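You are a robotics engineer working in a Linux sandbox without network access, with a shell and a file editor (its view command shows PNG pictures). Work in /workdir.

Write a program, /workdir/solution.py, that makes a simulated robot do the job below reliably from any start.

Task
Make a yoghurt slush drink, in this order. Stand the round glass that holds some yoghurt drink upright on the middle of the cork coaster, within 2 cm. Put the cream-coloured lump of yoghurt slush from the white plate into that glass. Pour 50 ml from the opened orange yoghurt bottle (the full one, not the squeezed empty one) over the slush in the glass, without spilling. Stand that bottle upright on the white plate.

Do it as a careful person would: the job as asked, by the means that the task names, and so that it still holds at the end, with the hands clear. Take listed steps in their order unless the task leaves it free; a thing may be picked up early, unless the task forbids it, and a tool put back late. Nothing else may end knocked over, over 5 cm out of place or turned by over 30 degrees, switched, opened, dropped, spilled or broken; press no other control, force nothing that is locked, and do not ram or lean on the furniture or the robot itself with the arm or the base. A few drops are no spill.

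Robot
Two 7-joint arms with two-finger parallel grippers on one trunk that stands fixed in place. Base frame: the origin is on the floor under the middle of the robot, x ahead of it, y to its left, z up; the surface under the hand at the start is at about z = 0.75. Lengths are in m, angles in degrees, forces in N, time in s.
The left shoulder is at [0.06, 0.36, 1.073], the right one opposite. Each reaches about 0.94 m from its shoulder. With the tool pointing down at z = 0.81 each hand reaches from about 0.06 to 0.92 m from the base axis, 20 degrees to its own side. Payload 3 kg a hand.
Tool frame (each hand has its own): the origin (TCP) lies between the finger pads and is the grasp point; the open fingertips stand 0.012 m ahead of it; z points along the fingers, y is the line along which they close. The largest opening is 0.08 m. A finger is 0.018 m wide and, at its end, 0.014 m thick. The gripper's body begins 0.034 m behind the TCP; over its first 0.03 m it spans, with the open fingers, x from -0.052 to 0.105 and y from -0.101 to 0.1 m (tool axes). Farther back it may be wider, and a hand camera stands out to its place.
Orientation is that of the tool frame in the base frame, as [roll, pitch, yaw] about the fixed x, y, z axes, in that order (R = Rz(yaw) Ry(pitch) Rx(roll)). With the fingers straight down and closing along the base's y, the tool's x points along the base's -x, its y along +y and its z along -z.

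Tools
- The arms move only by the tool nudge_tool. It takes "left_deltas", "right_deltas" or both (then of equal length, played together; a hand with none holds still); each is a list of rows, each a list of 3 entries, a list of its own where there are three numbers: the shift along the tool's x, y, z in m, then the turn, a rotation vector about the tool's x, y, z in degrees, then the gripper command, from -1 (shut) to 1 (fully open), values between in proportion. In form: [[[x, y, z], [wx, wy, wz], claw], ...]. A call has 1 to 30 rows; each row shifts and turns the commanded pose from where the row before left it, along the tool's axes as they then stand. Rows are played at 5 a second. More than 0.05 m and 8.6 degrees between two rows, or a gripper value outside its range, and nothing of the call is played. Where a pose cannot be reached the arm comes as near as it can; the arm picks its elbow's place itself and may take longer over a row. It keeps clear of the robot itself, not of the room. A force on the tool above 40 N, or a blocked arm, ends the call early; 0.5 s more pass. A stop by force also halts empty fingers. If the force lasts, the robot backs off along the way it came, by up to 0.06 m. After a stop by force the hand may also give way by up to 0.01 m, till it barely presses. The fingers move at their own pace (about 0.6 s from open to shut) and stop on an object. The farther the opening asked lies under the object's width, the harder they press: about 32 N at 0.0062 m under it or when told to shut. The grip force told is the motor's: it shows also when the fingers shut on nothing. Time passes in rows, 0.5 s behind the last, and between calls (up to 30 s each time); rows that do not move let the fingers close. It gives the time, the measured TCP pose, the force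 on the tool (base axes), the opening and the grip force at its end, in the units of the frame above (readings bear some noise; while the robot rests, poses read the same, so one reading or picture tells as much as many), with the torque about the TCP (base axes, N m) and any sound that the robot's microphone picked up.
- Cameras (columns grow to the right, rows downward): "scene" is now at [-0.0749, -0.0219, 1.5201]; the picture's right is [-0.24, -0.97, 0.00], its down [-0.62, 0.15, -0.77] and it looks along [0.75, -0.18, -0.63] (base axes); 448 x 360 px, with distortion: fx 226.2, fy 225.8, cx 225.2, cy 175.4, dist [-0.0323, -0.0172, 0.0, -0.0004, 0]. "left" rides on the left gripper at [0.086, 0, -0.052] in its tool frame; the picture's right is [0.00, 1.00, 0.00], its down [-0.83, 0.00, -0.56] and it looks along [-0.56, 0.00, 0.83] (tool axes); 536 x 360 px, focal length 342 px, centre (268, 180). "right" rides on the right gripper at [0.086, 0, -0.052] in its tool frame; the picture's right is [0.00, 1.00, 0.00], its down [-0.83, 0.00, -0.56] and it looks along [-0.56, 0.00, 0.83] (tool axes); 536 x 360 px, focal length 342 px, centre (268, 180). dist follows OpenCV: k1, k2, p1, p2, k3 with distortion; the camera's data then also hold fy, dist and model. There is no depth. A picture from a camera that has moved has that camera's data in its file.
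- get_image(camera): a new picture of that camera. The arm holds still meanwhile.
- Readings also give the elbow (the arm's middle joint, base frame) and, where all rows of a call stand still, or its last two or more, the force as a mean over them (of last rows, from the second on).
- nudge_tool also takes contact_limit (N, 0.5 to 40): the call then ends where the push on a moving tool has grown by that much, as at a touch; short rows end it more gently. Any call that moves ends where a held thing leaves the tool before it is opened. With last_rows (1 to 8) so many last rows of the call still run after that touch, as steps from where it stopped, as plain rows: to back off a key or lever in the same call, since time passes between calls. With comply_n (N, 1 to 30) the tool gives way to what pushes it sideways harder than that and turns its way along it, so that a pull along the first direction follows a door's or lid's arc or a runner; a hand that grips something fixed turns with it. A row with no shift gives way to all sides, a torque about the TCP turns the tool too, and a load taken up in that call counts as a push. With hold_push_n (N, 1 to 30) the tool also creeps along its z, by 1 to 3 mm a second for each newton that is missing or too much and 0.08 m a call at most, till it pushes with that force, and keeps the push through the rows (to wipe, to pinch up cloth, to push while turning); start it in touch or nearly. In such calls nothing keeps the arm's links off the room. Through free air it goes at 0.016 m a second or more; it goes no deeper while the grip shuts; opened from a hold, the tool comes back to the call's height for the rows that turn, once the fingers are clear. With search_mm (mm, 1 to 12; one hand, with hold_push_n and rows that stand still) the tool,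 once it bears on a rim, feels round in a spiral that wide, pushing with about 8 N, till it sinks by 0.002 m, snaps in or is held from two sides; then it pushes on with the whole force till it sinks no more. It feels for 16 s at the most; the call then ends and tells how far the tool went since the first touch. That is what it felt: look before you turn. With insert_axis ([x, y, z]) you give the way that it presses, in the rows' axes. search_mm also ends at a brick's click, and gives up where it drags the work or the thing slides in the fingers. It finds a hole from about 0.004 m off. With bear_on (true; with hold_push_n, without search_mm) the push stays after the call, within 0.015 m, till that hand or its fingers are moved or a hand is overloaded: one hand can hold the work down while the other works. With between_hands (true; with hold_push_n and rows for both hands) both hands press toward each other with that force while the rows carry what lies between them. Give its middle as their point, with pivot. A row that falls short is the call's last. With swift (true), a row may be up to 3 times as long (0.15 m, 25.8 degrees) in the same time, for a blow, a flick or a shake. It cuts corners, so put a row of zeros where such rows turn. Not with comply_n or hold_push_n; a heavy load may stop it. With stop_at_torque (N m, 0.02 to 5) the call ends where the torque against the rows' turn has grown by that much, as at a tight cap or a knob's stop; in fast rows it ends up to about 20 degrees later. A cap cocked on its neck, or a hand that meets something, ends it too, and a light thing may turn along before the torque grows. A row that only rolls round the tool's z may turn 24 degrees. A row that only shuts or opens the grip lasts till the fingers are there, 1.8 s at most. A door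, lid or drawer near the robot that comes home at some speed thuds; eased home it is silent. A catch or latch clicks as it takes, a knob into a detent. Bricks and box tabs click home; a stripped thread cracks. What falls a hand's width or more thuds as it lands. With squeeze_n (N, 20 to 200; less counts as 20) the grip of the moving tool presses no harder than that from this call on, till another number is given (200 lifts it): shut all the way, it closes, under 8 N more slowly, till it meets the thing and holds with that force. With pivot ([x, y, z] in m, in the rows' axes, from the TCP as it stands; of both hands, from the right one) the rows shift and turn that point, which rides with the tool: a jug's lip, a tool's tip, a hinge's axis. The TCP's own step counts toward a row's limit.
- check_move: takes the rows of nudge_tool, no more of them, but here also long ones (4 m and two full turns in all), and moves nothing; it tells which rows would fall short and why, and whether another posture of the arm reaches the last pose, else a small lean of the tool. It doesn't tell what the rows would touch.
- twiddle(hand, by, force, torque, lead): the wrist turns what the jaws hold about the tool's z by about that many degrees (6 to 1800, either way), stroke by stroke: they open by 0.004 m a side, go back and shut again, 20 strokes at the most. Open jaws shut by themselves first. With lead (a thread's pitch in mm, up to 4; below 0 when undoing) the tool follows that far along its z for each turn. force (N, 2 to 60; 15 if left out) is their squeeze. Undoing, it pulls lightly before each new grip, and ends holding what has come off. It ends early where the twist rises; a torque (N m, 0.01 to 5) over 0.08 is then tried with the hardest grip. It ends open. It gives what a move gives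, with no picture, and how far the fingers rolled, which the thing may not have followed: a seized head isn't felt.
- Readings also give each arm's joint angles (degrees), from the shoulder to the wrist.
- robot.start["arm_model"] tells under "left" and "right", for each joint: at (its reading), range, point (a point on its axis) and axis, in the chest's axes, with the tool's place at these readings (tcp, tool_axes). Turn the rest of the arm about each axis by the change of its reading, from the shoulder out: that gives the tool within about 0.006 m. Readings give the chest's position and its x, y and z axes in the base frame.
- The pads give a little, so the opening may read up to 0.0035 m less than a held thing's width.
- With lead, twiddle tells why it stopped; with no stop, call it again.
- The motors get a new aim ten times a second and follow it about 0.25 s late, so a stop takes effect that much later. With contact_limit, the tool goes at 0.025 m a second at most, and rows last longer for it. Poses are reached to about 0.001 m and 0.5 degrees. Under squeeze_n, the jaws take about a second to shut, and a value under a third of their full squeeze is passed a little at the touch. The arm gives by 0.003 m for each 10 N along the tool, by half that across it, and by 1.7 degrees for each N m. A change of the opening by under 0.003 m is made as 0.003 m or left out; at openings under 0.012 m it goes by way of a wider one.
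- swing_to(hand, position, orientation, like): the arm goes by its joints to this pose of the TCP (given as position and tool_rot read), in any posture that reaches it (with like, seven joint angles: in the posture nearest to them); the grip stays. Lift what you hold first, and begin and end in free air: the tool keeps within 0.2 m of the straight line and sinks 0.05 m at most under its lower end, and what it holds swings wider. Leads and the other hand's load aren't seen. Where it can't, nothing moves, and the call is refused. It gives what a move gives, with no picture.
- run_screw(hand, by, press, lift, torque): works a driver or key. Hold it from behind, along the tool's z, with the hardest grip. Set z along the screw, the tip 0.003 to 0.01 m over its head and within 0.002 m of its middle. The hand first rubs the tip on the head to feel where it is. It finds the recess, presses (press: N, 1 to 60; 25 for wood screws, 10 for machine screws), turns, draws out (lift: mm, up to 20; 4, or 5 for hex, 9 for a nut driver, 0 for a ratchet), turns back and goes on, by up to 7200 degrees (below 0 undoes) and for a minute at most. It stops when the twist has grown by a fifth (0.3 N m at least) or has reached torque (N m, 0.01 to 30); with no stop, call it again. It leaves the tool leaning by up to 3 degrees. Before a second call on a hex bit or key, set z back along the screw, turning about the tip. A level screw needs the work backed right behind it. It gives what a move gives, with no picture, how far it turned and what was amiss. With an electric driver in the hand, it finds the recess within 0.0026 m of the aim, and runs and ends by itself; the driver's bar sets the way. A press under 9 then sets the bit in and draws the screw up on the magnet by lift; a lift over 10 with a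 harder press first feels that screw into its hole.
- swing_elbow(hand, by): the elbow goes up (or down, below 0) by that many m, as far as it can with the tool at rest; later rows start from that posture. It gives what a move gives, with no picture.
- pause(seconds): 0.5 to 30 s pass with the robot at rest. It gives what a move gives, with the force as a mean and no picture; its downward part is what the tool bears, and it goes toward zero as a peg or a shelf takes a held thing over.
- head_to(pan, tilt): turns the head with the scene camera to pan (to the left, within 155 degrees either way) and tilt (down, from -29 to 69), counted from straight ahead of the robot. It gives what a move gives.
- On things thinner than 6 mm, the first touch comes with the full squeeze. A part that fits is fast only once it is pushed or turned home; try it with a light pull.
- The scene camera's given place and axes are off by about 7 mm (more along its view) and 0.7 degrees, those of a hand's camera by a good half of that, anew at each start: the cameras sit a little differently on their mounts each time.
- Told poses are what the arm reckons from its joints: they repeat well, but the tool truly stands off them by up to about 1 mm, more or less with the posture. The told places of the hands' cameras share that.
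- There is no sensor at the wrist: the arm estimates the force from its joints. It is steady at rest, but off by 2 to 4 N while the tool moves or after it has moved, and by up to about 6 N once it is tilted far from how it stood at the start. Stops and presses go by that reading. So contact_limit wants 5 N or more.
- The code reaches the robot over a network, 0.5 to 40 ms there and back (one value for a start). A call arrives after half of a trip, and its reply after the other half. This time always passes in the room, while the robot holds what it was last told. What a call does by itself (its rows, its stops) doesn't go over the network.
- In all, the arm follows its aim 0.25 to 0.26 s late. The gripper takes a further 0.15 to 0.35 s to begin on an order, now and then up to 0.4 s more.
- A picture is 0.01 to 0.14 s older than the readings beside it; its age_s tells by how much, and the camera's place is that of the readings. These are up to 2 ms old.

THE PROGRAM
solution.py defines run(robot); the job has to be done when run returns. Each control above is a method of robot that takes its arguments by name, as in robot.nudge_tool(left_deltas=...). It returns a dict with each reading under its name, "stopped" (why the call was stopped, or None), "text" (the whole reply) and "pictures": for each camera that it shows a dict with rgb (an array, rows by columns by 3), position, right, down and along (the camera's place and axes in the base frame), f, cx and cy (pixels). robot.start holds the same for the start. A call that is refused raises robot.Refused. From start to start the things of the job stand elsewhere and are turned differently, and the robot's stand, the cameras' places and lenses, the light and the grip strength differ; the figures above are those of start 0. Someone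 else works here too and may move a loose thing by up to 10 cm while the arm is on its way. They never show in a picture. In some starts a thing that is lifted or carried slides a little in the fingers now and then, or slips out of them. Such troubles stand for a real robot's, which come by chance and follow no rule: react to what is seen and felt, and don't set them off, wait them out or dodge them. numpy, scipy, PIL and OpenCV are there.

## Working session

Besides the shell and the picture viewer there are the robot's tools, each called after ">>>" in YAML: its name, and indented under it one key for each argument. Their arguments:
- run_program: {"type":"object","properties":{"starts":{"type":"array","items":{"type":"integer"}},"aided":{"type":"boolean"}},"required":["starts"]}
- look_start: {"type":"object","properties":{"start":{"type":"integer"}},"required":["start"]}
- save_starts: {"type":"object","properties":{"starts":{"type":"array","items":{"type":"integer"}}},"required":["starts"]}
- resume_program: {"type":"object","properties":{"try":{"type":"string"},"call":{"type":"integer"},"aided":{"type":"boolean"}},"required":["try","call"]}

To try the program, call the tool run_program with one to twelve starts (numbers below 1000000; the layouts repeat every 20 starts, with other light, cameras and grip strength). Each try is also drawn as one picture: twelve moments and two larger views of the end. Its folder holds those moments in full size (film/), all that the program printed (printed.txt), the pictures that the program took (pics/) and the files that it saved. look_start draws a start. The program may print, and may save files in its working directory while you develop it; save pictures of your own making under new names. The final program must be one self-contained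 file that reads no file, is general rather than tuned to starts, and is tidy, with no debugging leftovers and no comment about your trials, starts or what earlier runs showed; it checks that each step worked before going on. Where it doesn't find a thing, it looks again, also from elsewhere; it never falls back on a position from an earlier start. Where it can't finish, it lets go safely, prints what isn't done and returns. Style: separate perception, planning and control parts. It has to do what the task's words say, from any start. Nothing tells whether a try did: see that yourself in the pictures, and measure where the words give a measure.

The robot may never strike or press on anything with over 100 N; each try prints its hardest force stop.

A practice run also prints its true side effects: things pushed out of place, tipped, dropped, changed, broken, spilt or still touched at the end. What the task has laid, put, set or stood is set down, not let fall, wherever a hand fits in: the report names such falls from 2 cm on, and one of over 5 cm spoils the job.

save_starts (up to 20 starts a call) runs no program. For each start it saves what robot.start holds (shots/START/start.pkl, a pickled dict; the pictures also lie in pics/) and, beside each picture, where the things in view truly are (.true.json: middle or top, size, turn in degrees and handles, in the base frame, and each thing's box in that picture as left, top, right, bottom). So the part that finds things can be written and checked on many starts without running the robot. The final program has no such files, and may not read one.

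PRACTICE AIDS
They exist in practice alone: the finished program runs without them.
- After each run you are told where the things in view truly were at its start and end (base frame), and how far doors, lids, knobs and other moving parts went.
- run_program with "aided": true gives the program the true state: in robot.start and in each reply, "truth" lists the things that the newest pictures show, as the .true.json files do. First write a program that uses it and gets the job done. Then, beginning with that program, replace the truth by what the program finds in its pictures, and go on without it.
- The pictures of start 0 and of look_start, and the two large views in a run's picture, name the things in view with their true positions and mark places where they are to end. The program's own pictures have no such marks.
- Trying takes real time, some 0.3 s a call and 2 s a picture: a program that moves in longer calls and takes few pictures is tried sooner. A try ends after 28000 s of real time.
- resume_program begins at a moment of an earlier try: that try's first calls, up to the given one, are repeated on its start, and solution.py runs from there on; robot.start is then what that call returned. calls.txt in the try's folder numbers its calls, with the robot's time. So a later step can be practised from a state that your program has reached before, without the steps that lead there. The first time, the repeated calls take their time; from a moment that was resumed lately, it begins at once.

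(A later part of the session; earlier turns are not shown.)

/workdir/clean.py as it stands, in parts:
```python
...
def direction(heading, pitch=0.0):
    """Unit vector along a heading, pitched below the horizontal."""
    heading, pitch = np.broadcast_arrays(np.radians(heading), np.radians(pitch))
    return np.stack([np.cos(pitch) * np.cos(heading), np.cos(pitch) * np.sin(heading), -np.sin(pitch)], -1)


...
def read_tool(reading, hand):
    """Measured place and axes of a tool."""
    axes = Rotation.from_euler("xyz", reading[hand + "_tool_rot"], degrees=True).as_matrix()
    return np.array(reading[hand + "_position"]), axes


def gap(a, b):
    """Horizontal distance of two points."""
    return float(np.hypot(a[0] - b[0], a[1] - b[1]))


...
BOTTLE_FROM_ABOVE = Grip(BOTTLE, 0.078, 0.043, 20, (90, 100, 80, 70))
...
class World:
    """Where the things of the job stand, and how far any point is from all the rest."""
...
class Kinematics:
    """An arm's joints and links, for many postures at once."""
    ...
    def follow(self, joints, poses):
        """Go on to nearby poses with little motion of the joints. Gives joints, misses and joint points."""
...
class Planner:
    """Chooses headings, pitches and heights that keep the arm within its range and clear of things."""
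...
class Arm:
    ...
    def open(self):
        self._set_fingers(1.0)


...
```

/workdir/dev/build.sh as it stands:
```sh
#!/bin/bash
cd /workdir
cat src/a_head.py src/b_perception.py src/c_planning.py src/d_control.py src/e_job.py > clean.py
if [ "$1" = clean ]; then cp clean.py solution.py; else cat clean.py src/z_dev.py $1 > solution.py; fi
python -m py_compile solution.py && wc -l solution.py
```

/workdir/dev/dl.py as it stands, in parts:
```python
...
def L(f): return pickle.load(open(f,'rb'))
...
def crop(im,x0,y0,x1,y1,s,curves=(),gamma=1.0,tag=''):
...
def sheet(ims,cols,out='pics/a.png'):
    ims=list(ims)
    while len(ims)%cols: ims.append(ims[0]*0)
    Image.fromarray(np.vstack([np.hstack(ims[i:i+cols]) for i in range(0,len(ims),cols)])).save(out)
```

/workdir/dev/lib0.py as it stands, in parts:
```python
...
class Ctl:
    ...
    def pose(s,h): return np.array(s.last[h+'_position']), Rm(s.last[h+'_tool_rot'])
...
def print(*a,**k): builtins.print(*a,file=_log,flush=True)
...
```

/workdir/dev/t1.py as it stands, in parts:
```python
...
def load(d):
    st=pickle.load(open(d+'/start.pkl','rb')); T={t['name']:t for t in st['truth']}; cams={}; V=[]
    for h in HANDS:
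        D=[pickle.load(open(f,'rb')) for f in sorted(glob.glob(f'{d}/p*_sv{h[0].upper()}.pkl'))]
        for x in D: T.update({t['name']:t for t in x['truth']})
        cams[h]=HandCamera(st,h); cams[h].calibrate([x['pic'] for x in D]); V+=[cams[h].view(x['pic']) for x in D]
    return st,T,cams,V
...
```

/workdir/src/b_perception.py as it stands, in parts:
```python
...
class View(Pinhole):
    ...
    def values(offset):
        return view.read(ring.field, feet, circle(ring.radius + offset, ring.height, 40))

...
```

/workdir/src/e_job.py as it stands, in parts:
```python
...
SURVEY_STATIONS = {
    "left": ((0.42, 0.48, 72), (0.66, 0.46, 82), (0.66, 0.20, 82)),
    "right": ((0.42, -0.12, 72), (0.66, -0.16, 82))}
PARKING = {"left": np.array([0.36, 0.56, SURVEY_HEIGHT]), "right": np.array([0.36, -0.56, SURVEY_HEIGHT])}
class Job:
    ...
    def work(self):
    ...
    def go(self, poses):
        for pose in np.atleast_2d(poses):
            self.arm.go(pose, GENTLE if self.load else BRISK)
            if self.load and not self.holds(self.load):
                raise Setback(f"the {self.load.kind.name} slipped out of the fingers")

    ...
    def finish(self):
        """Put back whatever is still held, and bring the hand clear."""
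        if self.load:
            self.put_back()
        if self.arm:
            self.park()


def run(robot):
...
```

```bash
cd /workdir && cat > dev/sim.py <<'EOF'
from dl import *
import json,time,io,contextlib
from scipy.spatial.transform import Rotation as R
K={k.name:k for k in S.KINDS}
def layout(s):
    T={}
    for f in glob.glob(f'/workdir/shots/{s}/pics/*.true.json'):
        d=json.load(open(f)); d=d if isinstance(d,list) else d.get('things',d)
        for t in d: T[t['name']]=t
    F={k:np.r_[T[n]['centre'][:2],0.75] for k,n in ((S.PLATE,'side plate'),(S.GLASS,'round glass'),(S.COASTER,'coaster'),(S.BOTTLE,'opened yoghurt bottle'))}
    F[S.LUMP]=F[S.PLATE]+[0,0,0.006]
    return F
def cloud(run,plate):
    feet,p=L(run+'/world.pkl')
    for n,foot in feet.items():
        k=K[n]; p=p[(np.linalg.norm((p-foot)[:,:2],axis=1)>k.radius+0.015)|(p[:,2]>foot[2]+k.height+0.04)]
    return p-feet['plate']+plate
class Fake:
    Refused=RuntimeError
    def __init__(s,start):
        s.start=start; s.r=dict(start); s.k={h:S.Kinematics(start,h) for h in S.HANDS}; s.t=0; s.width=0.08; s.worst=0
    def nudge_tool(s,**kw):
        h='left' if 'left_deltas' in kw else 'right'
        p,a=S.read_tool(s.r,h); q=np.array(s.r[h+'_joint angles'],float)[None]; s.r=dict(s.r)
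        for d,w,c in kw[h+'_deltas']:
            assert np.linalg.norm(d)<0.0501 and np.linalg.norm(w)<8.61,(d,w)
            p=p+a@d; a=a@R.from_rotvec(w,degrees=True).as_matrix(); s.t+=0.2
            hd=np.degrees(np.arctan2(a[0,1],-a[1,1])); pt=np.degrees(np.arctan2(-a[2,2],a[:,2]@S.direction(hd)))
            q,m,_=s.k[h].follow(q,np.r_[p,hd,pt][None]); s.worst=max(s.worst,m[0])
        s.t+=0.5
        s.r.update({h+'_position':p,h+'_tool_rot':R.from_matrix(a).as_euler('xyz',degrees=True),h+'_joint angles':q[0],'stopped':None})
        return s.r
    def pause(s,seconds): s.t+=seconds; return s.r
    def check_move(s,**kw): return {}
class Sim(S.Job):
    def __init__(s,robot,F,pts): super().__init__(robot); s.F,s.pts,s.log=F,pts,[]
    def survey(s):
        for arm in s.arms.values():
            arm.go([np.r_[arm.pose[:2],S.SURVEY_HEIGHT,arm.pose[3:]],np.r_[S.PARKING[arm.hand],arm.pose[3:]]],S.BRISK)
        for h,arm in s.arms.items():
            home=arm.pose
            for x,y,pt in S.SURVEY_STATIONS[h]: arm.go(np.r_[x,y,S.SURVEY_HEIGHT,home[3],pt],S.BRISK)
            arm.go(home,S.BRISK)
        s.world=S.World(dict(s.F),s.pts); s.planner=S.Planner(s.start,s.world)
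    def view(s,k): return None
    def confirm(s,k): pass
    def recheck(s,k,r): pass
    def holds(s,g): return True
    def sight_drink(s,a,b):
        if len(b)>1: s.drink_depth=0.046
        return True
    def best_plan(s,st):
        p=super().best_plan(st)
        s.log.append((st[0].target and st[0].target.name[:3],s.arm.hand[0],p and round(float(p.cost),1),p and p.choices[0].astype(int).tolist(),st[0].pitches==S.BOTTLE_FROM_ABOVE.pitches))
        return p
S.gauge_bottle=lambda *a:0.007; S.shows_slush=lambda *a:True; S.shows_sloshing=lambda *a:False
def trial(s,run,seed=None):
    F=layout(s); pts=cloud(run,F[S.PLATE]); moved=''
    if seed is not None:
        rng=np.random.default_rng(seed); tall=S.cKDTree(pts[pts[:,2]>0.764][:,:2])
        for _ in range(200):
            k=(S.GLASS,S.COASTER,S.BOTTLE,S.BOTTLE)[rng.integers(4)]; f=F[k]+S.direction(rng.uniform(0,360))*rng.uniform(0.05,0.1)
            if tall.query(f[:2])[0]>k.radius+0.015 and f[0]>0.29 and all(S.gap(f,F[o])>k.radius+o.radius+0.015 for o in F if o is not k): F[k]=f; moved=f'{k.name} {f[:2].round(2)}'; break
    robot=Fake(L(f'shots/{s}/start.pkl')); j=Sim(robot,F,pts); err=''; t=time.time()
    try: j.work(); j.finish()
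    except S.Failure as e: err=str(e)
    return j,robot,err,moved,time.time()-t
if __name__=='__main__':
    runs=sorted(os.path.dirname(f) for f in glob.glob('runs/0[12]*/world.pkl'))
    mode,n0,n1=sys.argv[1],int(sys.argv[2]),int(sys.argv[3])
    for i in range(n0,n1):
        s=i%20; run=runs[(i*7+i//20)%len(runs)]
        j,robot,err,moved,dt=trial(s,run,i if mode=='m' else None)
        top=sum(x[4] for x in j.log); worst=max((x for x in j.log if x[2]),key=lambda x:x[2])
        print(i,s,run[5:],moved,f't{robot.t:.0f} cpu{dt:.0f} miss{robot.worst*1e3:.0f}','TOP'*top,worst[:4],'FAIL '+err+str(j.log[-1:]) if err else '',flush=True)
EOF
export OMP_NUM_THREADS=1 OPENBLAS_NUM_THREADS=1; (python dev/sim.py n 0 20 > /tmp/s1.txt 2>&1 &  python dev/sim.py n 20 40 > /tmp/s2.txt 2>&1; wait); cat /tmp/s1.txt /tmp/s2.txt
```

```text
0 0 010_start0  t163 cpu10 miss0  ('ope', 'l', 1.4, [-315, 38]) 
1 1 017_start4  t167 cpu11 miss0  ('gla', 'r', 1.6, [225, 103]) 
2 2 018_start62  t154 cpu17 miss0  ('gla', 'r', 1.4, [195, 95]) 
3 3 020_start36  t156 cpu10 miss0  ('gla', 'r', 1.4, [225, 103]) 
4 4 017_start27  t147 cpu16 miss0  ('gla', 'r', 0.9, [-150, 95]) 
5 5 018_start58  t145 cpu13 miss0  ('gla', 'r', 1.2, [-105, 95]) 
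6 6 020_start33  t176 cpu14 miss0  ('ope', 'r', 1.7, [390, 46]) 
7 7 017_start18  t157 cpu16 miss0  ('ope', 'r', 1.6, [375, 46]) 
8 8 018_start45  t156 cpu17 miss0  ('ope', 'l', 1.3, [30, 46]) 
9 9 020_start29  t157 cpu11 miss0  ('ope', 'l', 4.0, [-315, 46]) 
10 10 017_start16  t143 cpu18 miss0  ('gla', 'r', 1.5, [-105, 95]) 
11 11 018_start33  t158 cpu12 miss0  ('ope', 'l', 2.0, [-300, 46]) 
12 12 020_start26  t160 cpu15 miss0  ('gla', 'r', 1.2, [-105, 95]) 
13 13 017_start12  t161 cpu11 miss0  ('ope', 'l', 2.5, [90, 46]) 
14 14 018_start16  t160 cpu10 miss0  ('gla', 'r', 1.5, [-150, 103]) 
15 15 019_start45  t144 cpu17 miss0  ('gla', 'r', 1.4, [-105, 95]) 
16 16 017_start1  t164 cpu10 miss0  ('ope', 'l', 2.7, [105, 46]) 
17 17 017_start9  t154 cpu12 miss0  ('gla', 'r', 1.4, [255, 95]) 
18 18 019_start16  t168 cpu13 miss0  ('ope', 'r', 1.8, [360, 46]) 
19 19 010_start13  t165 cpu10 miss0  ('ope', 'l', 1.6, [-360, 38]) 
20 0 017_start9  t165 cpu10 miss0  ('ope', 'l', 1.4, [-315, 46]) 
21 1 019_start16  t171 cpu10 miss0  ('ope', 'r', 1.8, [45, 30]) 
22 2 010_start13  t157 cpu16 miss0  ('gla', 'r', 1.4, [255, 95]) 
23 3 017_start6  t156 cpu10 miss0  ('gla', 'r', 1.4, [225, 103]) 
24 4 018_start71  t148 cpu16 miss0  ('gla', 'r', 1.1, [-165, 95]) 
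25 5 010_start0  t156 cpu13 miss0  ('gla', 'r', 1.1, [-135, 95]) 
26 6 017_start4  t176 cpu14 miss0  ('ope', 'r', 1.6, [390, 46]) 
27 7 018_start62  t157 cpu16 miss0  ('ope', 'r', 1.6, [375, 46]) 
28 8 020_start36  t156 cpu18 miss0  ('ope', 'l', 1.3, [30, 46]) 
29 9 017_start27  t153 cpu15 miss0  ('ope', 'l', 2.9, [-270, 46]) 
30 10 018_start58  t143 cpu19 miss0  ('gla', 'r', 1.2, [-105, 95]) 
31 11 020_start33  t158 cpu12 miss0  ('ope', 'l', 2.0, [-300, 46]) 
32 12 017_start18  t160 cpu15 miss0  ('gla', 'r', 1.2, [-105, 95]) 
33 13 018_start45  t166 cpu12 miss0  ('ope', 'l', 2.4, [90, 46]) 
34 14 020_start29  t160 cpu10 miss0  ('gla', 'r', 1.5, [-150, 103]) 
35 15 017_start16  t144 cpu17 miss0  ('gla', 'r', 1.5, [-105, 95]) 
36 16 018_start33  t164 cpu10 miss0  ('ope', 'l', 2.1, [105, 46]) 
37 17 020_start26  t154 cpu12 miss0  ('gla', 'r', 1.4, [255, 95]) 
38 18 017_start12  t169 cpu12 miss0  ('gla', 'r', 1.8, [240, 103]) 
39 19 018_start16  t165 cpu10 miss0  ('gla', 'r', 1.4, [210, 103]) 
```

```bash
cd /workdir && export OMP_NUM_THREADS=1 OPENBLAS_NUM_THREADS=1; cp clean.py /tmp/clean_sim.py; (nohup python dev/sim.py m 0 100 > /tmp/s3.txt 2>&1 &); dev/build.sh
```

```text
1483 solution.py
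```

>>> run_program:
  starts: [113,116,109,106,118,101]

```text
start 113: the program ran to its end; ended at 242 s after 142 calls; force stops 0; side effects: none; picture: runs/031_start113/film.png
truly, at the start (base frame, m): round glass middle [0.802, -0.109, 0.796], turned -90.0 degrees; coaster middle [0.557, 0.023, 0.753], turned 174.0 degrees; lump of yoghurt slush middle [0.44, -0.18, 0.777], turned -90.0 degrees; opened yoghurt bottle middle [0.695, 0.401, 0.799], turned -83.0 degrees; side plate middle [0.44, -0.18, 0.76], turned -90.0 degrees; syrup pump middle [0.868, 0.245, 0.959], slid to -0.0 (shut 0.0, open 0.013); green ice cream ball middle [0.581, -0.338, 0.779], turned -50.0 degrees; mug middle [0.52, 0.295, 0.797], turned 110.0 degrees; blue ice cream ball middle [0.563, -0.37, 0.779], turned -10.0 degrees; green ice cream ball middle [0.618, -0.338, 0.779], turned -90.0 degrees; blue ice cream ball middle [0.58, -0.358, 0.767], turned 110.0 degrees; crumpled foil lid middle [0.701, 0.132, 0.753], turned -38.0 degrees; green ice cream ball middle [0.6, -0.345, 0.767], turned 70.0 degrees; small bowl middle [0.6, -0.37, 0.773], turned -90.0 degrees; blue ice cream ball middle [0.637, -0.371, 0.779], turned -130.0 degrees; green ice cream ball middle [0.578, -0.383, 0.767], turned 150.0 degrees
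truly, at the end (base frame, m): round glass middle [0.565, 0.02, 0.802], turned -68.0 degrees; coaster middle [0.557, 0.023, 0.753], turned 174.0 degrees; lump of yoghurt slush middle [0.571, 0.023, 0.793], turned -149.0 degrees; opened yoghurt bottle middle [0.442, -0.183, 0.805], turned 145.0 degrees; side plate middle [0.44, -0.18, 0.76], turned -90.0 degrees; paper straw middle [0.495, 0.53, 0.858], turned 145.0 degrees; paper straw middle [0.523, 0.481, 0.858], turned -84.0 degrees; paper straw middle [0.542, 0.532, 0.858], turned 48.0 degrees; paper straw middle [0.535, 0.485, 0.858], turned -50.0 degrees; paper straw middle [0.548, 0.521, 0.858], turned 15.0 degrees; paper straw middle [0.55, 0.507, 0.858], turned -14.0 degrees; lid middle [0.685, 0.5, 0.981], turned -78.0 degrees; pint glass middle [0.52, 0.511, 0.825], turned -90.0 degrees
truly, parts that move: syrup pump slides from 0 (shut) to 13 (open) mm: -0 at the start, -0 to -0 on the way, -0 at the end; cold key of the frother slides from 0 (shut) to 2 (open) mm: -0 at the start, -0 to -0 on the way, -0 at the end; hot key of the frother slides from 0 (shut) to 2 (open) mm: -0 at the start, -0 to -0 on the way, -0 at the end
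Done; 52 ml were poured.

start 116: the program ran to its end; ended at 240 s after 152 calls; force stops 0; side effects: none; picture: runs/031_start116/film.png
truly, at the start (base frame, m): round glass middle [0.802, -0.109, 0.796], turned -90.0 degrees; coaster middle [0.633, -0.148, 0.753], turned 30.0 degrees; lump of yoghurt slush middle [0.44, -0.18, 0.777], turned -90.0 degrees; opened yoghurt bottle middle [0.674, 0.394, 0.799], turned -175.0 degrees; side plate middle [0.44, -0.18, 0.76], turned -90.0 degrees; lid middle [0.685, 0.5, 0.981], turned -78.0 degrees; syrup pump middle [0.868, 0.245, 0.959], slid to -0.0 (shut 0.0, open 0.013); mug middle [0.52, 0.295, 0.797], turned 110.0 degrees; green ice cream ball middle [0.581, -0.338, 0.779], turned -50.0 degrees; blue ice cream ball middle [0.563, -0.37, 0.779], turned -10.0 degrees; green ice cream ball middle [0.618, -0.338, 0.779], turned -90.0 degrees; tall glass middle [0.54, 0.4, 0.825], turned -90.0 degrees; blue ice cream ball middle [0.58, -0.358, 0.767], turned 110.0 degrees; green ice cream ball middle [0.6, -0.345, 0.767], turned 70.0 degrees; small bowl middle [0.6, -0.37, 0.773], turned -90.0 degrees; green ice cream ball middle [0.578, -0.383, 0.767], turned 150.0 degrees
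truly, at the end (base frame, m): round glass middle [0.634, -0.153, 0.802], turned -91.0 degrees; coaster middle [0.633, -0.148, 0.753], turned 30.0 degrees; lump of yoghurt slush middle [0.636, -0.159, 0.783], turned 156.0 degrees; opened yoghurt bottle middle [0.442, -0.183, 0.805], turned 34.0 degrees; side plate middle [0.44, -0.18, 0.76], turned -90.0 degrees; paper straw middle [0.542, 0.532, 0.858], turned 48.0 degrees; paper straw middle [0.548, 0.521, 0.858], turned 15.0 degrees; paper straw middle [0.55, 0.507, 0.858], turned -14.0 degrees; lid middle [0.685, 0.5, 0.981], turned -78.0 degrees; pint glass middle [0.52, 0.511, 0.825], turned -90.0 degrees
truly, parts that move: syrup pump slides from 0 (shut) to 13 (open) mm: -0 at the start, -0 to -0 on the way, -0 at the end; blender drive turns from 0 (shut) to 180 (open) degrees: -0 at the start, -0 to -0 on the way, -0 at the end; cold key of the frother slides from 0 (shut) to 2 (open) mm: -0 at the start, -0 to -0 on the way, -0 at the end; hot key of the frother slides from 0 (shut) to 2 (open) mm: -0 at the start, -0 to -0 on the way, -0 at the end
Trying again: the left arm did not get through a move (stopped in row 5 (left hand): the held thing left the tool; the commanded pose is now the measured one).
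Done; 53 ml were poured.

start 109: the program ran to its end; ended at 236 s after 143 calls; force stops 0; side effects: none; picture: runs/031_start109/film.png
truly, at the start (base frame, m): round glass middle [0.802, -0.059, 0.796], turned -90.0 degrees; coaster middle [0.473, 0.099, 0.753], turned -56.0 degrees; lump of yoghurt slush middle [0.44, -0.13, 0.777], turned -90.0 degrees; opened yoghurt bottle middle [0.661, 0.357, 0.799], turned 57.0 degrees; side plate middle [0.44, -0.13, 0.76], turned -90.0 degrees; green ice cream ball middle [0.581, -0.288, 0.779], turned -50.0 degrees; green ice cream ball middle [0.618, -0.288, 0.779], turned -90.0 degrees; syrup pump middle [0.868, 0.295, 0.959], slid to -0.0 (shut 0.0, open 0.013); blue ice cream ball middle [0.563, -0.32, 0.779], turned -10.0 degrees; blue ice cream ball middle [0.637, -0.321, 0.779], turned -130.0 degrees; lid middle [0.685, 0.55, 0.981], turned -78.0 degrees; green ice cream ball middle [0.6, -0.295, 0.767], turned 70.0 degrees; small bowl middle [0.6, -0.32, 0.773], turned -90.0 degrees; blue ice cream ball middle [0.58, -0.308, 0.767], turned 110.0 degrees; green ice cream ball middle [0.621, -0.308, 0.767], turned 30.0 degrees; green ice cream ball middle [0.618, -0.352, 0.779], turned -170.0 degrees
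truly, at the end (base frame, m): round glass middle [0.474, 0.098, 0.802], turned -61.0 degrees; coaster middle [0.473, 0.099, 0.753], turned -56.0 degrees; lump of yoghurt slush middle [0.467, 0.097, 0.791], turned 31.0 degrees; opened yoghurt bottle middle [0.439, -0.131, 0.805], turned -153.0 degrees; side plate middle [0.44, -0.13, 0.76], turned -90.0 degrees; paper straw middle [0.542, 0.582, 0.858], turned 48.0 degrees; paper straw middle [0.548, 0.571, 0.858], turned 15.0 degrees; paper straw middle [0.55, 0.557, 0.858], turned -14.0 degrees; lid middle [0.685, 0.55, 0.981], turned -78.0 degrees; pint glass middle [0.52, 0.561, 0.825], turned -90.0 degrees; tall glass middle [0.54, 0.45, 0.825], turned -90.0 degrees
truly, parts that move: syrup pump slides from 0 (shut) to 13 (open) mm: -0 at the start, -0 to -0 on the way, -0 at the end; cold key of the frother slides from 0 (shut) to 2 (open) mm: -0 at the start, -0 to -0 on the way, -0 at the end; hot key of the frother slides from 0 (shut) to 2 (open) mm: -0 at the start, -0 to -0 on the way, -0 at the end
Trying again: the opened bottle was not seen where it was expected.
Not done: pour 50 ml (81 ml were measured).

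start 106: the program ran to its end; ended at 212 s after 118 calls; force stops 0; side effects: none; picture: runs/031_start106/film.png
truly, at the start (base frame, m): round glass middle [0.802, -0.109, 0.796], turned -90.0 degrees; coaster middle [0.368, 0.17, 0.753], turned -121.0 degrees; lump of yoghurt slush middle [0.44, -0.18, 0.777], turned -90.0 degrees; opened yoghurt bottle middle [0.779, 0.166, 0.799], turned 56.0 degrees; side plate middle [0.44, -0.18, 0.76], turned -90.0 degrees; syrup pump middle [0.868, 0.245, 0.959], slid to -0.0 (shut 0.0, open 0.013); green ice cream ball middle [0.581, -0.338, 0.779], turned -50.0 degrees; blue ice cream ball middle [0.563, -0.37, 0.779], turned -10.0 degrees; green ice cream ball middle [0.618, -0.338, 0.779], turned -90.0 degrees; lid middle [0.685, 0.5, 0.981], turned -78.0 degrees; blue ice cream ball middle [0.637, -0.371, 0.779], turned -130.0 degrees; green ice cream ball middle [0.618, -0.402, 0.779], turned -170.0 degrees; small bowl middle [0.6, -0.37, 0.773], turned -90.0 degrees; blue ice cream ball middle [0.58, -0.358, 0.767], turned 110.0 degrees; green ice cream ball middle [0.6, -0.345, 0.767], turned 70.0 degrees; green ice cream ball middle [0.578, -0.383, 0.767], turned 150.0 degrees
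truly, at the end (base frame, m): round glass middle [0.371, 0.165, 0.802], turned -40.0 degrees; coaster middle [0.368, 0.17, 0.753], turned -121.0 degrees; opened yoghurt bottle middle [0.781, 0.167, 0.799], turned 63.0 degrees; side plate middle [0.44, -0.18, 0.76], turned -90.0 degrees; paper straw middle [0.542, 0.532, 0.858], turned 48.0 degrees; paper straw middle [0.548, 0.521, 0.858], turned 15.0 degrees; paper straw middle [0.55, 0.507, 0.858], turned -14.0 degrees; lid middle [0.685, 0.5, 0.981], turned -78.0 degrees; pint glass middle [0.519, 0.511, 0.825], turned -90.0 degrees
truly, parts that move: syrup pump slides from 0 (shut) to 13 (open) mm: -0 at the start, -0 to -0 on the way, -0 at the end; blender drive turns from 0 (shut) to 180 (open) degrees: -0 at the start, -0 to -0 on the way, -0 at the end; cold key of the frother slides from 0 (shut) to 2 (open) mm: -0 at the start, -0 to -0 on the way, -0 at the end; kitchen scale tare button slides from 0 (shut) to 2 (open) mm: -0 at the start, -0 to -0 on the way, -0 at the end
Stopped: no clear way was found to work with the opened bottle.
Not done: stand the bottle on the plate; let the drink come to rest.

start 118: the program ran to its end; ended at 251 s after 147 calls; force stops 0; side effects: none; picture: runs/031_start118/film.png
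truly, at the start (base frame, m): round glass middle [0.802, -0.009, 0.796], turned -90.0 degrees; coaster middle [0.296, 0.117, 0.753], turned 84.0 degrees; lump of yoghurt slush middle [0.44, -0.08, 0.777], turned -90.0 degrees; opened yoghurt bottle middle [0.519, 0.135, 0.799], turned -91.0 degrees; side plate middle [0.44, -0.08, 0.76], turned -90.0 degrees; syrup pump middle [0.868, 0.345, 0.959], slid to -0.0 (shut 0.0, open 0.013); green ice cream ball middle [0.618, -0.238, 0.779], turned -90.0 degrees; blue ice cream ball middle [0.637, -0.271, 0.779], turned -130.0 degrees; green ice cream ball middle [0.618, -0.302, 0.779], turned -170.0 degrees; crumpled foil lid middle [0.701, 0.232, 0.753], turned -38.0 degrees; foil lid of the white yoghurt bottle middle [0.829, 0.11, 0.846]; green ice cream ball middle [0.621, -0.258, 0.767], turned 30.0 degrees; small bowl middle [0.6, -0.27, 0.773], turned -90.0 degrees; blue ice cream ball middle [0.621, -0.282, 0.767], turned -10.0 degrees; mug middle [0.52, 0.395, 0.797], turned 110.0 degrees; green ice cream ball middle [0.599, -0.295, 0.767], turned -50.0 degrees
truly, at the end (base frame, m): round glass middle [0.298, 0.115, 0.802], turned 47.0 degrees; coaster middle [0.296, 0.117, 0.753], turned 84.0 degrees; opened yoghurt bottle middle [0.44, -0.082, 0.805], turned 105.0 degrees; side plate middle [0.44, -0.08, 0.76], turned -90.0 degrees; paper straw middle [0.495, 0.63, 0.858], turned 145.0 degrees; lid middle [0.685, 0.6, 0.981], turned -78.0 degrees; paper straw middle [0.542, 0.632, 0.858], turned 48.0 degrees; paper straw middle [0.548, 0.621, 0.858], turned 15.0 degrees; pint glass middle [0.519, 0.611, 0.825], turned -90.0 degrees; tall glass middle [0.54, 0.5, 0.825], turned -90.0 degrees
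truly, parts that move: syrup pump slides from 0 (shut) to 13 (open) mm: -0 at the start, -0 to -0 on the way, -0 at the end
Done; 52 ml were poured.

start 101: the program ran to its end; ended at 223 s after 137 calls; force stops 0; side effects: none; picture: runs/031_start101/film.png
truly, at the start (base frame, m): round glass middle [0.852, -0.109, 0.796], turned -90.0 degrees; coaster middle [0.35, 0.136, 0.753], turned -92.0 degrees; lump of yoghurt slush middle [0.49, -0.18, 0.777], turned -90.0 degrees; opened yoghurt bottle middle [0.784, 0.063, 0.799], turned -109.0 degrees; side plate middle [0.49, -0.18, 0.76], turned -90.0 degrees; blue ice cream ball middle [0.613, -0.37, 0.779], turned -10.0 degrees; mug middle [0.57, 0.295, 0.797], turned 110.0 degrees; green ice cream ball middle [0.631, -0.338, 0.779], turned -50.0 degrees; syrup pump middle [0.918, 0.245, 0.959], slid to -0.0 (shut 0.0, open 0.013); bar spoon middle [0.525, -0.46, 0.754], turned 88.0 degrees; blue ice cream ball middle [0.63, -0.358, 0.767], turned 110.0 degrees; green ice cream ball middle [0.628, -0.383, 0.767], turned 150.0 degrees; green ice cream ball middle [0.668, -0.338, 0.779], turned -90.0 degrees; green ice cream ball middle [0.65, -0.345, 0.767], turned 70.0 degrees; small bowl middle [0.65, -0.37, 0.773], turned -90.0 degrees; green ice cream ball middle [0.65, -0.371, 0.767], turned -90.0 degrees
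truly, at the end (base frame, m): round glass middle [0.353, 0.134, 0.802], turned -13.0 degrees; coaster middle [0.35, 0.136, 0.753], turned -92.0 degrees; lump of yoghurt slush middle [0.36, 0.132, 0.794], turned -6.0 degrees; opened yoghurt bottle middle [0.49, -0.183, 0.805], turned 86.0 degrees; side plate middle [0.49, -0.18, 0.76], turned -90.0 degrees; paper straw middle [0.545, 0.53, 0.858], turned 145.0 degrees; paper straw middle [0.573, 0.481, 0.858], turned -84.0 degrees; paper straw middle [0.592, 0.532, 0.858], turned 48.0 degrees; paper straw middle [0.598, 0.521, 0.858], turned 15.0 degrees; paper straw middle [0.6, 0.507, 0.858], turned -14.0 degrees; lid middle [0.735, 0.5, 0.981], turned -78.0 degrees; pint glass middle [0.57, 0.511, 0.825], turned -90.0 degrees
truly, parts that move: syrup pump slides from 0 (shut) to 13 (open) mm: -0 at the start, -0 to -0 on the way, -0 at the end; cold key of the frother slides from 0 (shut) to 2 (open) mm: -0 at the start, -0 to -0 on the way, -0 at the end
Trying again: the lump of slush was not seen in its place from close by.
Done; 55 ml were poured.
```

```bash
cd /workdir; for s in 116 109; do echo == $s; grep -v "^    t\|plans " runs/031_start$s/log.txt | cut -c1-150 | tail -n +2; done; grep -B3 -A6 "left the tool" runs/031_start116/log.txt | cut -c1-200; grep -h MEASURE runs/031_start1{13,06,18,01}/log.txt
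```

```text
== 116
PLAN right (1.38, [[255.0, 95.0], [255.0, 95.0]], 'z', array([1.2  , 1.006, 1.006])) 02:51:20
  p16 spot glass 0.015 (1.0, array([ 0.801, -0.108,  0.75 ]), '')
  p17 spot glass 0.012 (0.98, array([ 0.801, -0.109,  0.75 ]), '')
PLAN right (0.9, [[255.0, 95.0]], 'z', array([0.868, 0.899, 0.899])) 02:51:35
  p18 spot coaster 0.015 (1.0, array([ 0.631, -0.148,  0.75 ]), '')
  p19 spot coaster 0.012 (1.0, array([ 0.632, -0.148,  0.75 ]), '')
  p20 spot glass 0.015 (1.0, array([ 0.63 , -0.149,  0.756]), '')
  p21 spot coaster 0.015 (1.0, array([ 0.631, -0.147,  0.75 ]), '')
PLAN right (0.11, [[210.0, 90.0]], 'z', array([1.012, 1.2  , 1.2  ])) 02:51:53
PLAN left (0.15, [[210.0, 107.0]], 'z', array([1.2  , 0.943, 0.943])) 02:51:57
MEASURE p22 gauge 6.9 fill 104.0 tilt 66.5
PLAN left (0.24, [[165.0, 90.0], [180.0, 90.0]], 'z', array([0.943, 0.958, 0.958])) 02:52:07
  p23 spot lump of slush 0.015 (1.0, array([ 0.44 , -0.178,  0.756]), '')
  p24 spot lump of slush 0.012 (0.93, array([ 0.439, -0.179,  0.756]), '')
PLAN left (0.05, [[180.0, 90.0]], 'z', array([0.92 , 1.008, 1.008])) 02:52:26
  p25 spot glass 0.015 (1.0, array([ 0.632, -0.15 ,  0.756]), '')
PLAN left (0.11, [[120.0, 90.0]], 'z', array([1.008, 1.046, 1.046])) 02:52:29
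  p26 spot lump of slush 0.3 (1.0, array([ 0.438, -0.176,  0.756]), '')
PLAN left (0.03, [[135.0, 90.0]], 'z', array([1.046, 1.046, 1.046])) 02:52:32
  p27 spot lump of slush 0.3 (0.91, array([ 0.438, -0.177,  0.756]), '')
PLAN left (0.19, [[120.0, 90.0], [135.0, 90.0]], 'z', array([1.046, 0.958, 0.958])) 02:52:37
  p28 spot lump of slush 0.015 (1.0, array([ 0.438, -0.176,  0.756]), '')
  p29 spot lump of slush 0.012 (0.94, array([ 0.438, -0.176,  0.756]), '')
PLAN left (0.09, [[135.0, 90.0]], 'z', array([0.822, 0.963, 0.963])) 02:52:50
  p30 spot glass 0.015 (1.0, array([ 0.632, -0.15 ,  0.756]), '')
  p31 spot glass 0.012 (1.0, array([ 0.632, -0.149,  0.756]), '')
PLAN left (0.01, [[135.0, 90.0]], 'z', array([0.963, 1.008, 1.008])) 02:53:13
  p32 spot glass 0.015 (1.0, array([ 0.635, -0.153,  0.756]), '')
PLAN left (1.76, [[105.0, 46.0], [15.0, 46.0], [-45.0, 46.0]], 'z', array([1.008, 0.981, 0.981])) 02:53:21
  p33 spot opened bottle 0.015 (1.0, array([0.675, 0.393, 0.75 ]), '')
  p34 spot opened bottle 0.012 (0.78, array([0.675, 0.393, 0.75 ]), '')
PLAN left (1.14, [[30.0, 46.0], [-45.0, 46.0]], 'z', array([0.92 , 0.954, 0.954])) 02:53:43
  p35 spot glass 0.015 (1.0, array([ 0.635, -0.153,  0.756]), '')
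MEASURE p36 seen True depth 6.9 poured 0.0 slide 1.0 mouth [2.167 1.131 3.467] 1.2s
  p37 spot glass 0.012 (1.0, array([ 0.635, -0.153,  0.756]), '')
MEASURE p38 seen True depth 47.9 poured 52.8 slide 1.0 mouth [0.873 1.253 2.218] 0.7s
PLAN left (0.25, [[-45.0, 46.0]], 'z', array([0.905, 0.899, 0.899])) 02:55:47
  p39 spot plate 0.015 (1.0, array([ 0.44 , -0.181,  0.75 ]), '')
  p40 spot plate 0.012 (1.0, array([ 0.44 , -0.181,  0.75 ]), '')
  p41 spot opened bottle 0.015 (0.88, array([ 0.442, -0.184,  0.756]), '')
  p42 spot plate 0.015 (1.0, array([ 0.44 , -0.181,  0.75 ]), '')
PLAN left (0.26, [[45.0, 90.0]], 'z', array([0.987, 0.963, 0.963])) 02:56:21
  p43 spot glass 0.015 (1.0, array([ 0.635, -0.153,  0.756]), '')
PLAN left (0.23, [[135.0, 90.0]], 'z', array([0.963, 1.2  , 1.2  ])) 02:56:32
== 109
PLAN right (1.29, [[-105.0, 95.0], [-75.0, 95.0]], 'z', array([1.2  , 1.006, 1.006])) 02:51:08
  p16 spot glass 0.015 (0.99, array([ 0.801, -0.06 ,  0.75 ]), '')
  p17 spot glass 0.012 (1.0, array([ 0.801, -0.059,  0.75 ]), '')
PLAN right (1.19, [[-75.0, 95.0]], 'z', array([0.868, 0.899, 0.899])) 02:51:23
  p18 spot coaster 0.015 (1.0, array([0.472, 0.097, 0.75 ]), '')
  p19 spot coaster 0.012 (1.0, array([0.472, 0.097, 0.75 ]), '')
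  p20 spot glass 0.015 (0.99, array([0.472, 0.098, 0.756]), '')
  p21 spot coaster 0.015 (1.0, array([0.473, 0.097, 0.75 ]), '')
PLAN right (0.16, [[-150.0, 90.0]], 'z', array([1.012, 1.2  , 1.2  ])) 02:51:44
PLAN left (0.13, [[-180.0, 107.0]], 'z', array([1.2  , 0.943, 0.943])) 02:51:48
MEASURE p22 gauge 7.1 fill 103.7 tilt 66.6
PLAN left (0.26, [[-240.0, 90.0], [-210.0, 90.0]], 'z', array([0.943, 0.958, 0.958])) 02:51:56
  p23 spot lump of slush 0.015 (1.0, array([ 0.439, -0.129,  0.756]), '')
  p24 spot lump of slush 0.012 (0.94, array([ 0.44 , -0.128,  0.756]), '')
PLAN left (0.11, [[-210.0, 90.0]], 'z', array([0.822, 0.963, 0.963])) 02:52:11
  p25 spot glass 0.015 (1.0, array([0.473, 0.099, 0.756]), '')
  p26 spot glass 0.012 (1.0, array([0.473, 0.099, 0.756]), '')
PLAN left (0.01, [[-210.0, 90.0]], 'z', array([0.963, 1.008, 1.008])) 02:52:34
  p27 spot glass 0.015 (1.0, array([0.473, 0.098, 0.756]), '')
PLAN left (3.42, [[-315.0, 46.0], [-210.0, 46.0], [-165.0, 46.0]], 'z', array([1.008, 0.981, 0.981])) 02:52:41
  p28 spot opened bottle 0.015 (0.99, array([0.661, 0.357, 0.75 ]), '')
  p29 spot opened bottle 0.012 (0.78, array([0.662, 0.357, 0.75 ]), '')
PLAN left (1.82, [[-210.0, 46.0], [-165.0, 46.0]], 'z', array([0.868, 0.954, 0.954])) 02:53:08
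  p30 spot glass 0.015 (1.0, array([0.473, 0.098, 0.756]), '')
MEASURE p31 seen True depth 7.1 poured 0.0 slide 2.0 mouth [-0.227  0.804  2.56 ] 1.3s
  p32 spot glass 0.012 (1.0, array([0.473, 0.099, 0.756]), '')
MEASURE p33 seen True depth 19.1 poured 15.7 slide 2.0 mouth [-1.755 -0.863  1.097] 0.6s
MEASURE p34 seen True depth 71.1 poured 80.5 slide 2.0 mouth [-3.145  0.813 -0.229] 0.5s
PLAN left (0.28, [[-165.0, 46.0]], 'z', array([0.906, 0.899, 0.899])) 02:56:06
  p35 spot plate 0.015 (1.0, array([ 0.44 , -0.131,  0.75 ]), '')
  p36 spot plate 0.012 (1.0, array([ 0.44 , -0.131,  0.75 ]), '')
  p37 spot opened bottle 0.015 (0.4, array([ 0.439, -0.132,  0.756]), '')
PLAN left (0.03, [[-150.0, 46.0]], 'z', array([0.987, 1.083, 1.083])) 02:56:37
  p38 spot opened bottle 0.3 (0.18, array([0.467, 0.051, 0.756]), '')
PLAN left (0.03, [[-150.0, 46.0]], 'z', array([1.083, 1.083, 1.083])) 02:56:40
  p39 spot opened bottle 0.3 (1.0, array([ 0.439, -0.133,  0.756]), '')
PLAN left (0.04, [[-135.0, 46.0]], 'z', array([1.083, 1.083, 1.083])) 02:56:43
  p40 spot opened bottle 0.3 (0.43, array([ 0.449, -0.135,  0.756]), '')
PLAN left (0.18, [[-150.0, 90.0]], 'z', array([1.083, 0.963, 0.963])) 02:56:51
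  p41 spot glass 0.015 (1.0, array([0.474, 0.098, 0.756]), '')
PLAN left (0.14, [[-90.0, 90.0]], 'z', array([0.963, 1.2  , 1.2  ])) 02:57:00
  p24 spot lump of slush 0.012 (0.93, array([ 0.439, -0.179,  0.756]), '')
    t109.2 l n13 [0.44, -0.1783, 0.7824] w 0.0801 F [-0.8, -0.8, -0.1] q [44, 44, 11, 100, -13, 38, 48] 
    t111.3 l n3 [0.4399, -0.1781, 0.7825] w 0.0568 F [-0.9, -1.3, 0.1] q [44, 44, 11, 100, -13, 38, 48] 
    t113.7 l n5 [0.4391, -0.1782, 0.8216] w 0.051 F [-1.4, 0.8, -1.1] q [44, 39, 12, 102, -12, 41, 47] stopped in row 5 (left hand): the held thing left the tool; the commanded pose is now the measure
    t117.7 l n3 [0.4391, -0.1784, 0.8214] w 0.0798 F [-1.5, 1.1, -1.4] q [44, 39, 12, 102, -12, 41, 47] 
    t120.3 l n5 [0.4384, -0.1779, 0.9197] w 0.0798 F [-0.4, -1.5, 0.7] q [42, 29, 14, 102, -9, 50, 46] 
    t121.4 l n3 [0.4385, -0.1778, 0.9196] w 0.0798 F [-0.4, -1.5, 0.6] q [42, 29, 14, 102, -9, 50, 46] 
  plans left n=39 0.0s 0.05
  plans right n=42 0.0s 0.11
  plans left n=39 0.0s 0.05
MEASURE p22 gauge 7.3 fill 103.4 tilt 66.7
MEASURE p31 seen True depth 7.3 poured 0.0 slide 1.0 mouth [2.539 0.675 3.821] 1.1s
MEASURE p33 seen True depth 47.3 poured 51.6 slide 1.0 mouth [1.497 0.285 2.814] 0.6s
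MEASURE p22 gauge 7.3 fill 103.4 tilt 66.7
MEASURE p31 seen True depth 7.3 poured 0.0 slide 2.0 mouth [ 1.495 -0.014  4.215] 1.3s
MEASURE p33 seen True depth 48.3 poured 52.7 slide 2.0 mouth [ 0.062 -0.003  2.82 ] 0.7s
MEASURE p22 gauge 6.9 fill 104.0 tilt 66.5
MEASURE p31 seen True depth 6.9 poured 0.0 slide 3.0 mouth [-1.311  0.345  2.9  ] 1.0s
MEASURE p33 seen True depth 46.9 poured 51.6 slide 3.0 mouth [-2.845  0.343  1.435] 0.6s
MEASURE p22 gauge 8.1 fill 102.4 tilt 67.1
MEASURE p33 seen True depth 8.1 poured 0.0 slide -1.0 mouth [1.462 0.225 0.248] 1.0s
MEASURE p35 seen True depth 51.1 poured 54.9 slide -1.0 mouth [ 0.702 -0.477 -0.716] 0.7s
```

View /workdir/runs/031_start116/film.png

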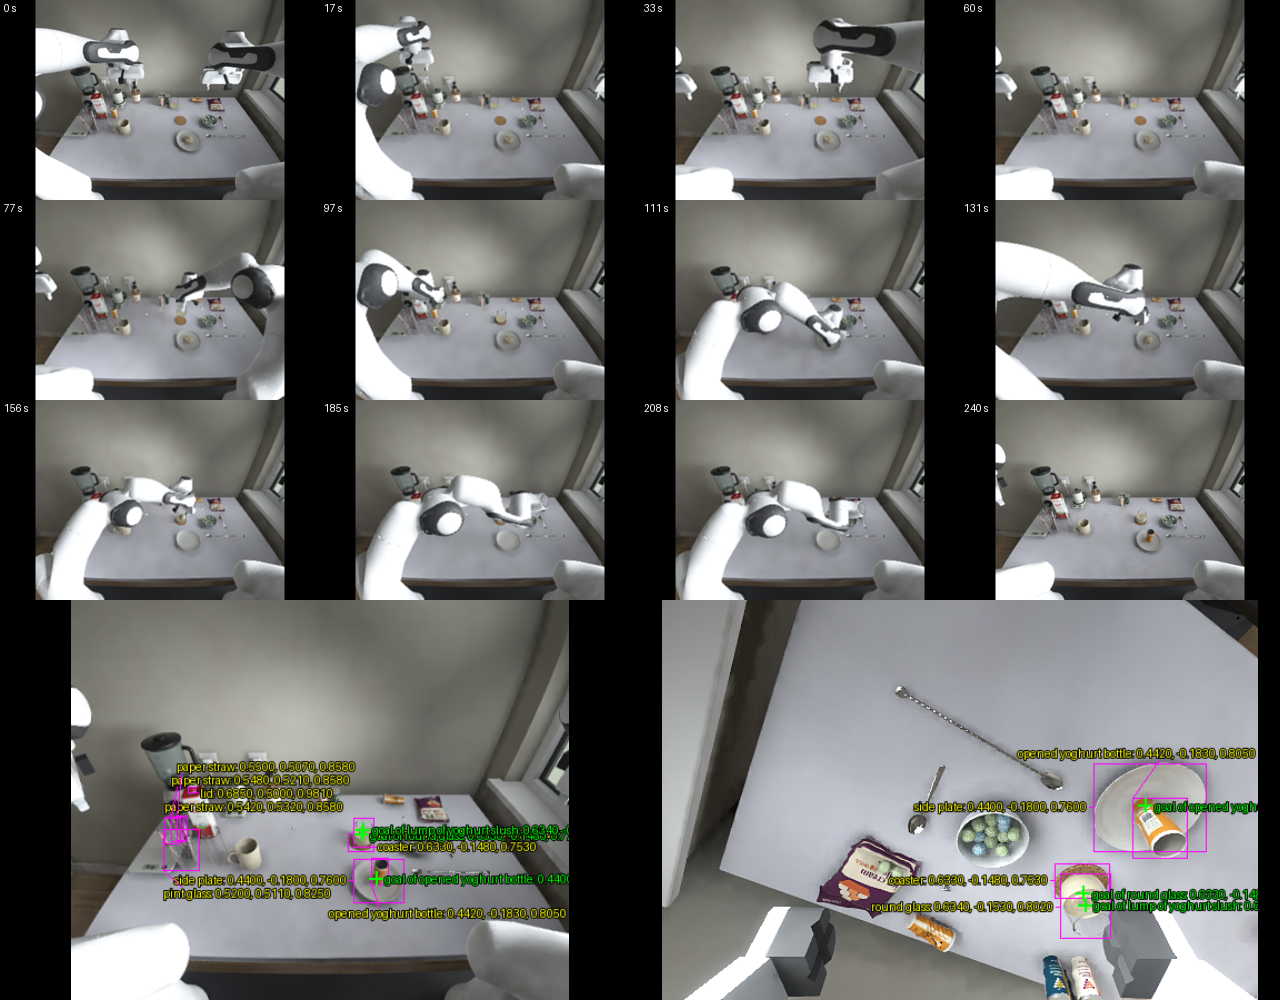

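```bash
cd /workdir && python - <<'EOF'
import sys; sys.path.insert(0,'dev')
from dl import *
ims=[]
for r,n in ((116,43),(116,38),(109,31),(109,33),(109,34),(109,41),(109,37),(113,33),(101,35)):
    im=L(f'runs/031_start{r}/p{n}.pkl')['pic']['rgb']
    ims.append(crop(im,88,0,448,360,1,tag=f'{r} p{n}'))
sheet(ims,3)
EOF
cat /tmp/s3.txt | grep -c . ; grep "TOP\|FAIL" /tmp/s3.txt | cut -c1-220; tail -25 runs/031_start106/log.txt | cut -c1-260
```

```text
39
16 16 017_start1 opened bottle [0.62 0.42] t95 cpu14 miss0  ('gla', 'r', 1.2, [210, 95]) FAIL no clear way was found to work with the opened bottle[('gla', 'l', 0.0, [210, 90], False)]
PLAN right (1.26, [[450.0, 46.0], [255.0, 46.0]], 'z', array([0.868, 0.954, 0.954])) 02:53:24
    t166.6 r n24 [0.3695, 0.0788, 0.9524] w 0.0424 F [0.7, 0.3, 0.2] q [-34, 43, 72, 142, -69, 1, -177] 
  p30 spot glass 0.015 (1.0, array([0.37 , 0.166, 0.756]), '')
    t168.2 r n5 [0.3713, 0.0789, 0.9042] w 0.0424 F [1.6, -0.4, 0.3] q [-15, 36, 51, 138, -73, -13, -170] 
MEASURE p31 seen True depth 7.3 poured 0.0 slide 2.0 mouth [ 1.495 -0.014  4.215] 1.3s
  p32 spot glass 0.012 (1.0, array([0.37 , 0.166, 0.756]), '')
    t173.2 r n6 [0.3705, 0.1184, 0.9024] w 0.0424 F [0.8, 0.4, -1.2] q [-18, 44, 68, 132, -62, 21, -177] 
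    t178.3 r n23 [0.37, 0.1239, 0.8762] w 0.0424 F [0.5, -0.6, 0.4] q [14, 47, 56, 102, -47, 81, -181] 
    t185.4 r n18 [0.3703, 0.0748, 0.9068] w 0.0424 F [0.7, 0.6, -0.4] q [-18, 37, 53, 139, -75, -12, -170] 
MEASURE p33 seen True depth 48.3 poured 52.7 slide 2.0 mouth [ 0.062 -0.003  2.82 ] 0.7s
  plans right n=0 0.0s []
PLAN right None 02:55:09
  plans right n=0 0.0s []
PLAN right None 02:55:09
  plans right n=4 0.0s 0.48
PLAN right (0.48, [[390.0, 46.0]], 'z', array([0.906, 0.893, 0.893])) 02:55:10
    t194.1 r n24 [0.7782, 0.1686, 0.8922] w 0.0424 F [-0.2, -0.6, -0.2] q [29, 66, 11, 56, -36, 16, -150] 
    t195.4 r n4 [0.779, 0.1656, 0.8682] w 0.0424 F [0.6, -0.3, -1.3] q [30, 69, 9, 55, -36, 14, -148] 
    t200.8 r n27 [0.7802, 0.1661, 0.8283] w 0.0424 F [1.2, -0.6, 0.0] q [30, 76, 10, 49, -36, 14, -150] stopped in row 25 (right hand): the force on the tool changed by as much as was asked; the commanded pose now 
    t202.3 r n3 [0.7802, 0.1661, 0.8283] w 0.0801 F [1.2, -0.7, -0.2] q [30, 76, 10, 49, -36, 14, -150] 
    t204.6 r n4 [0.7576, 0.154, 0.8784] w 0.0801 F [1.9, -1.4, -0.4] q [30, 61, 6, 67, -39, 10, -142] 
    t206.1 r n5 [0.7008, 0.1204, 0.9816] w 0.0801 F [0.1, -0.4, -0.6] q [29, 38, 6, 92, -43, 7, -138] 
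  plans right n=17 0.0s 0.22
PLAN right (0.22, [[285.0, 90.0]], 'z', array([0.981, 1.2  , 1.2  ])) 02:55:42
    t212.5 r n29 [0.358, -0.5596, 1.1987] w 0.0801 F [1.4, 0.7, 0.8] q [4, -42, -27, 134, -18, 86, -120] 
```

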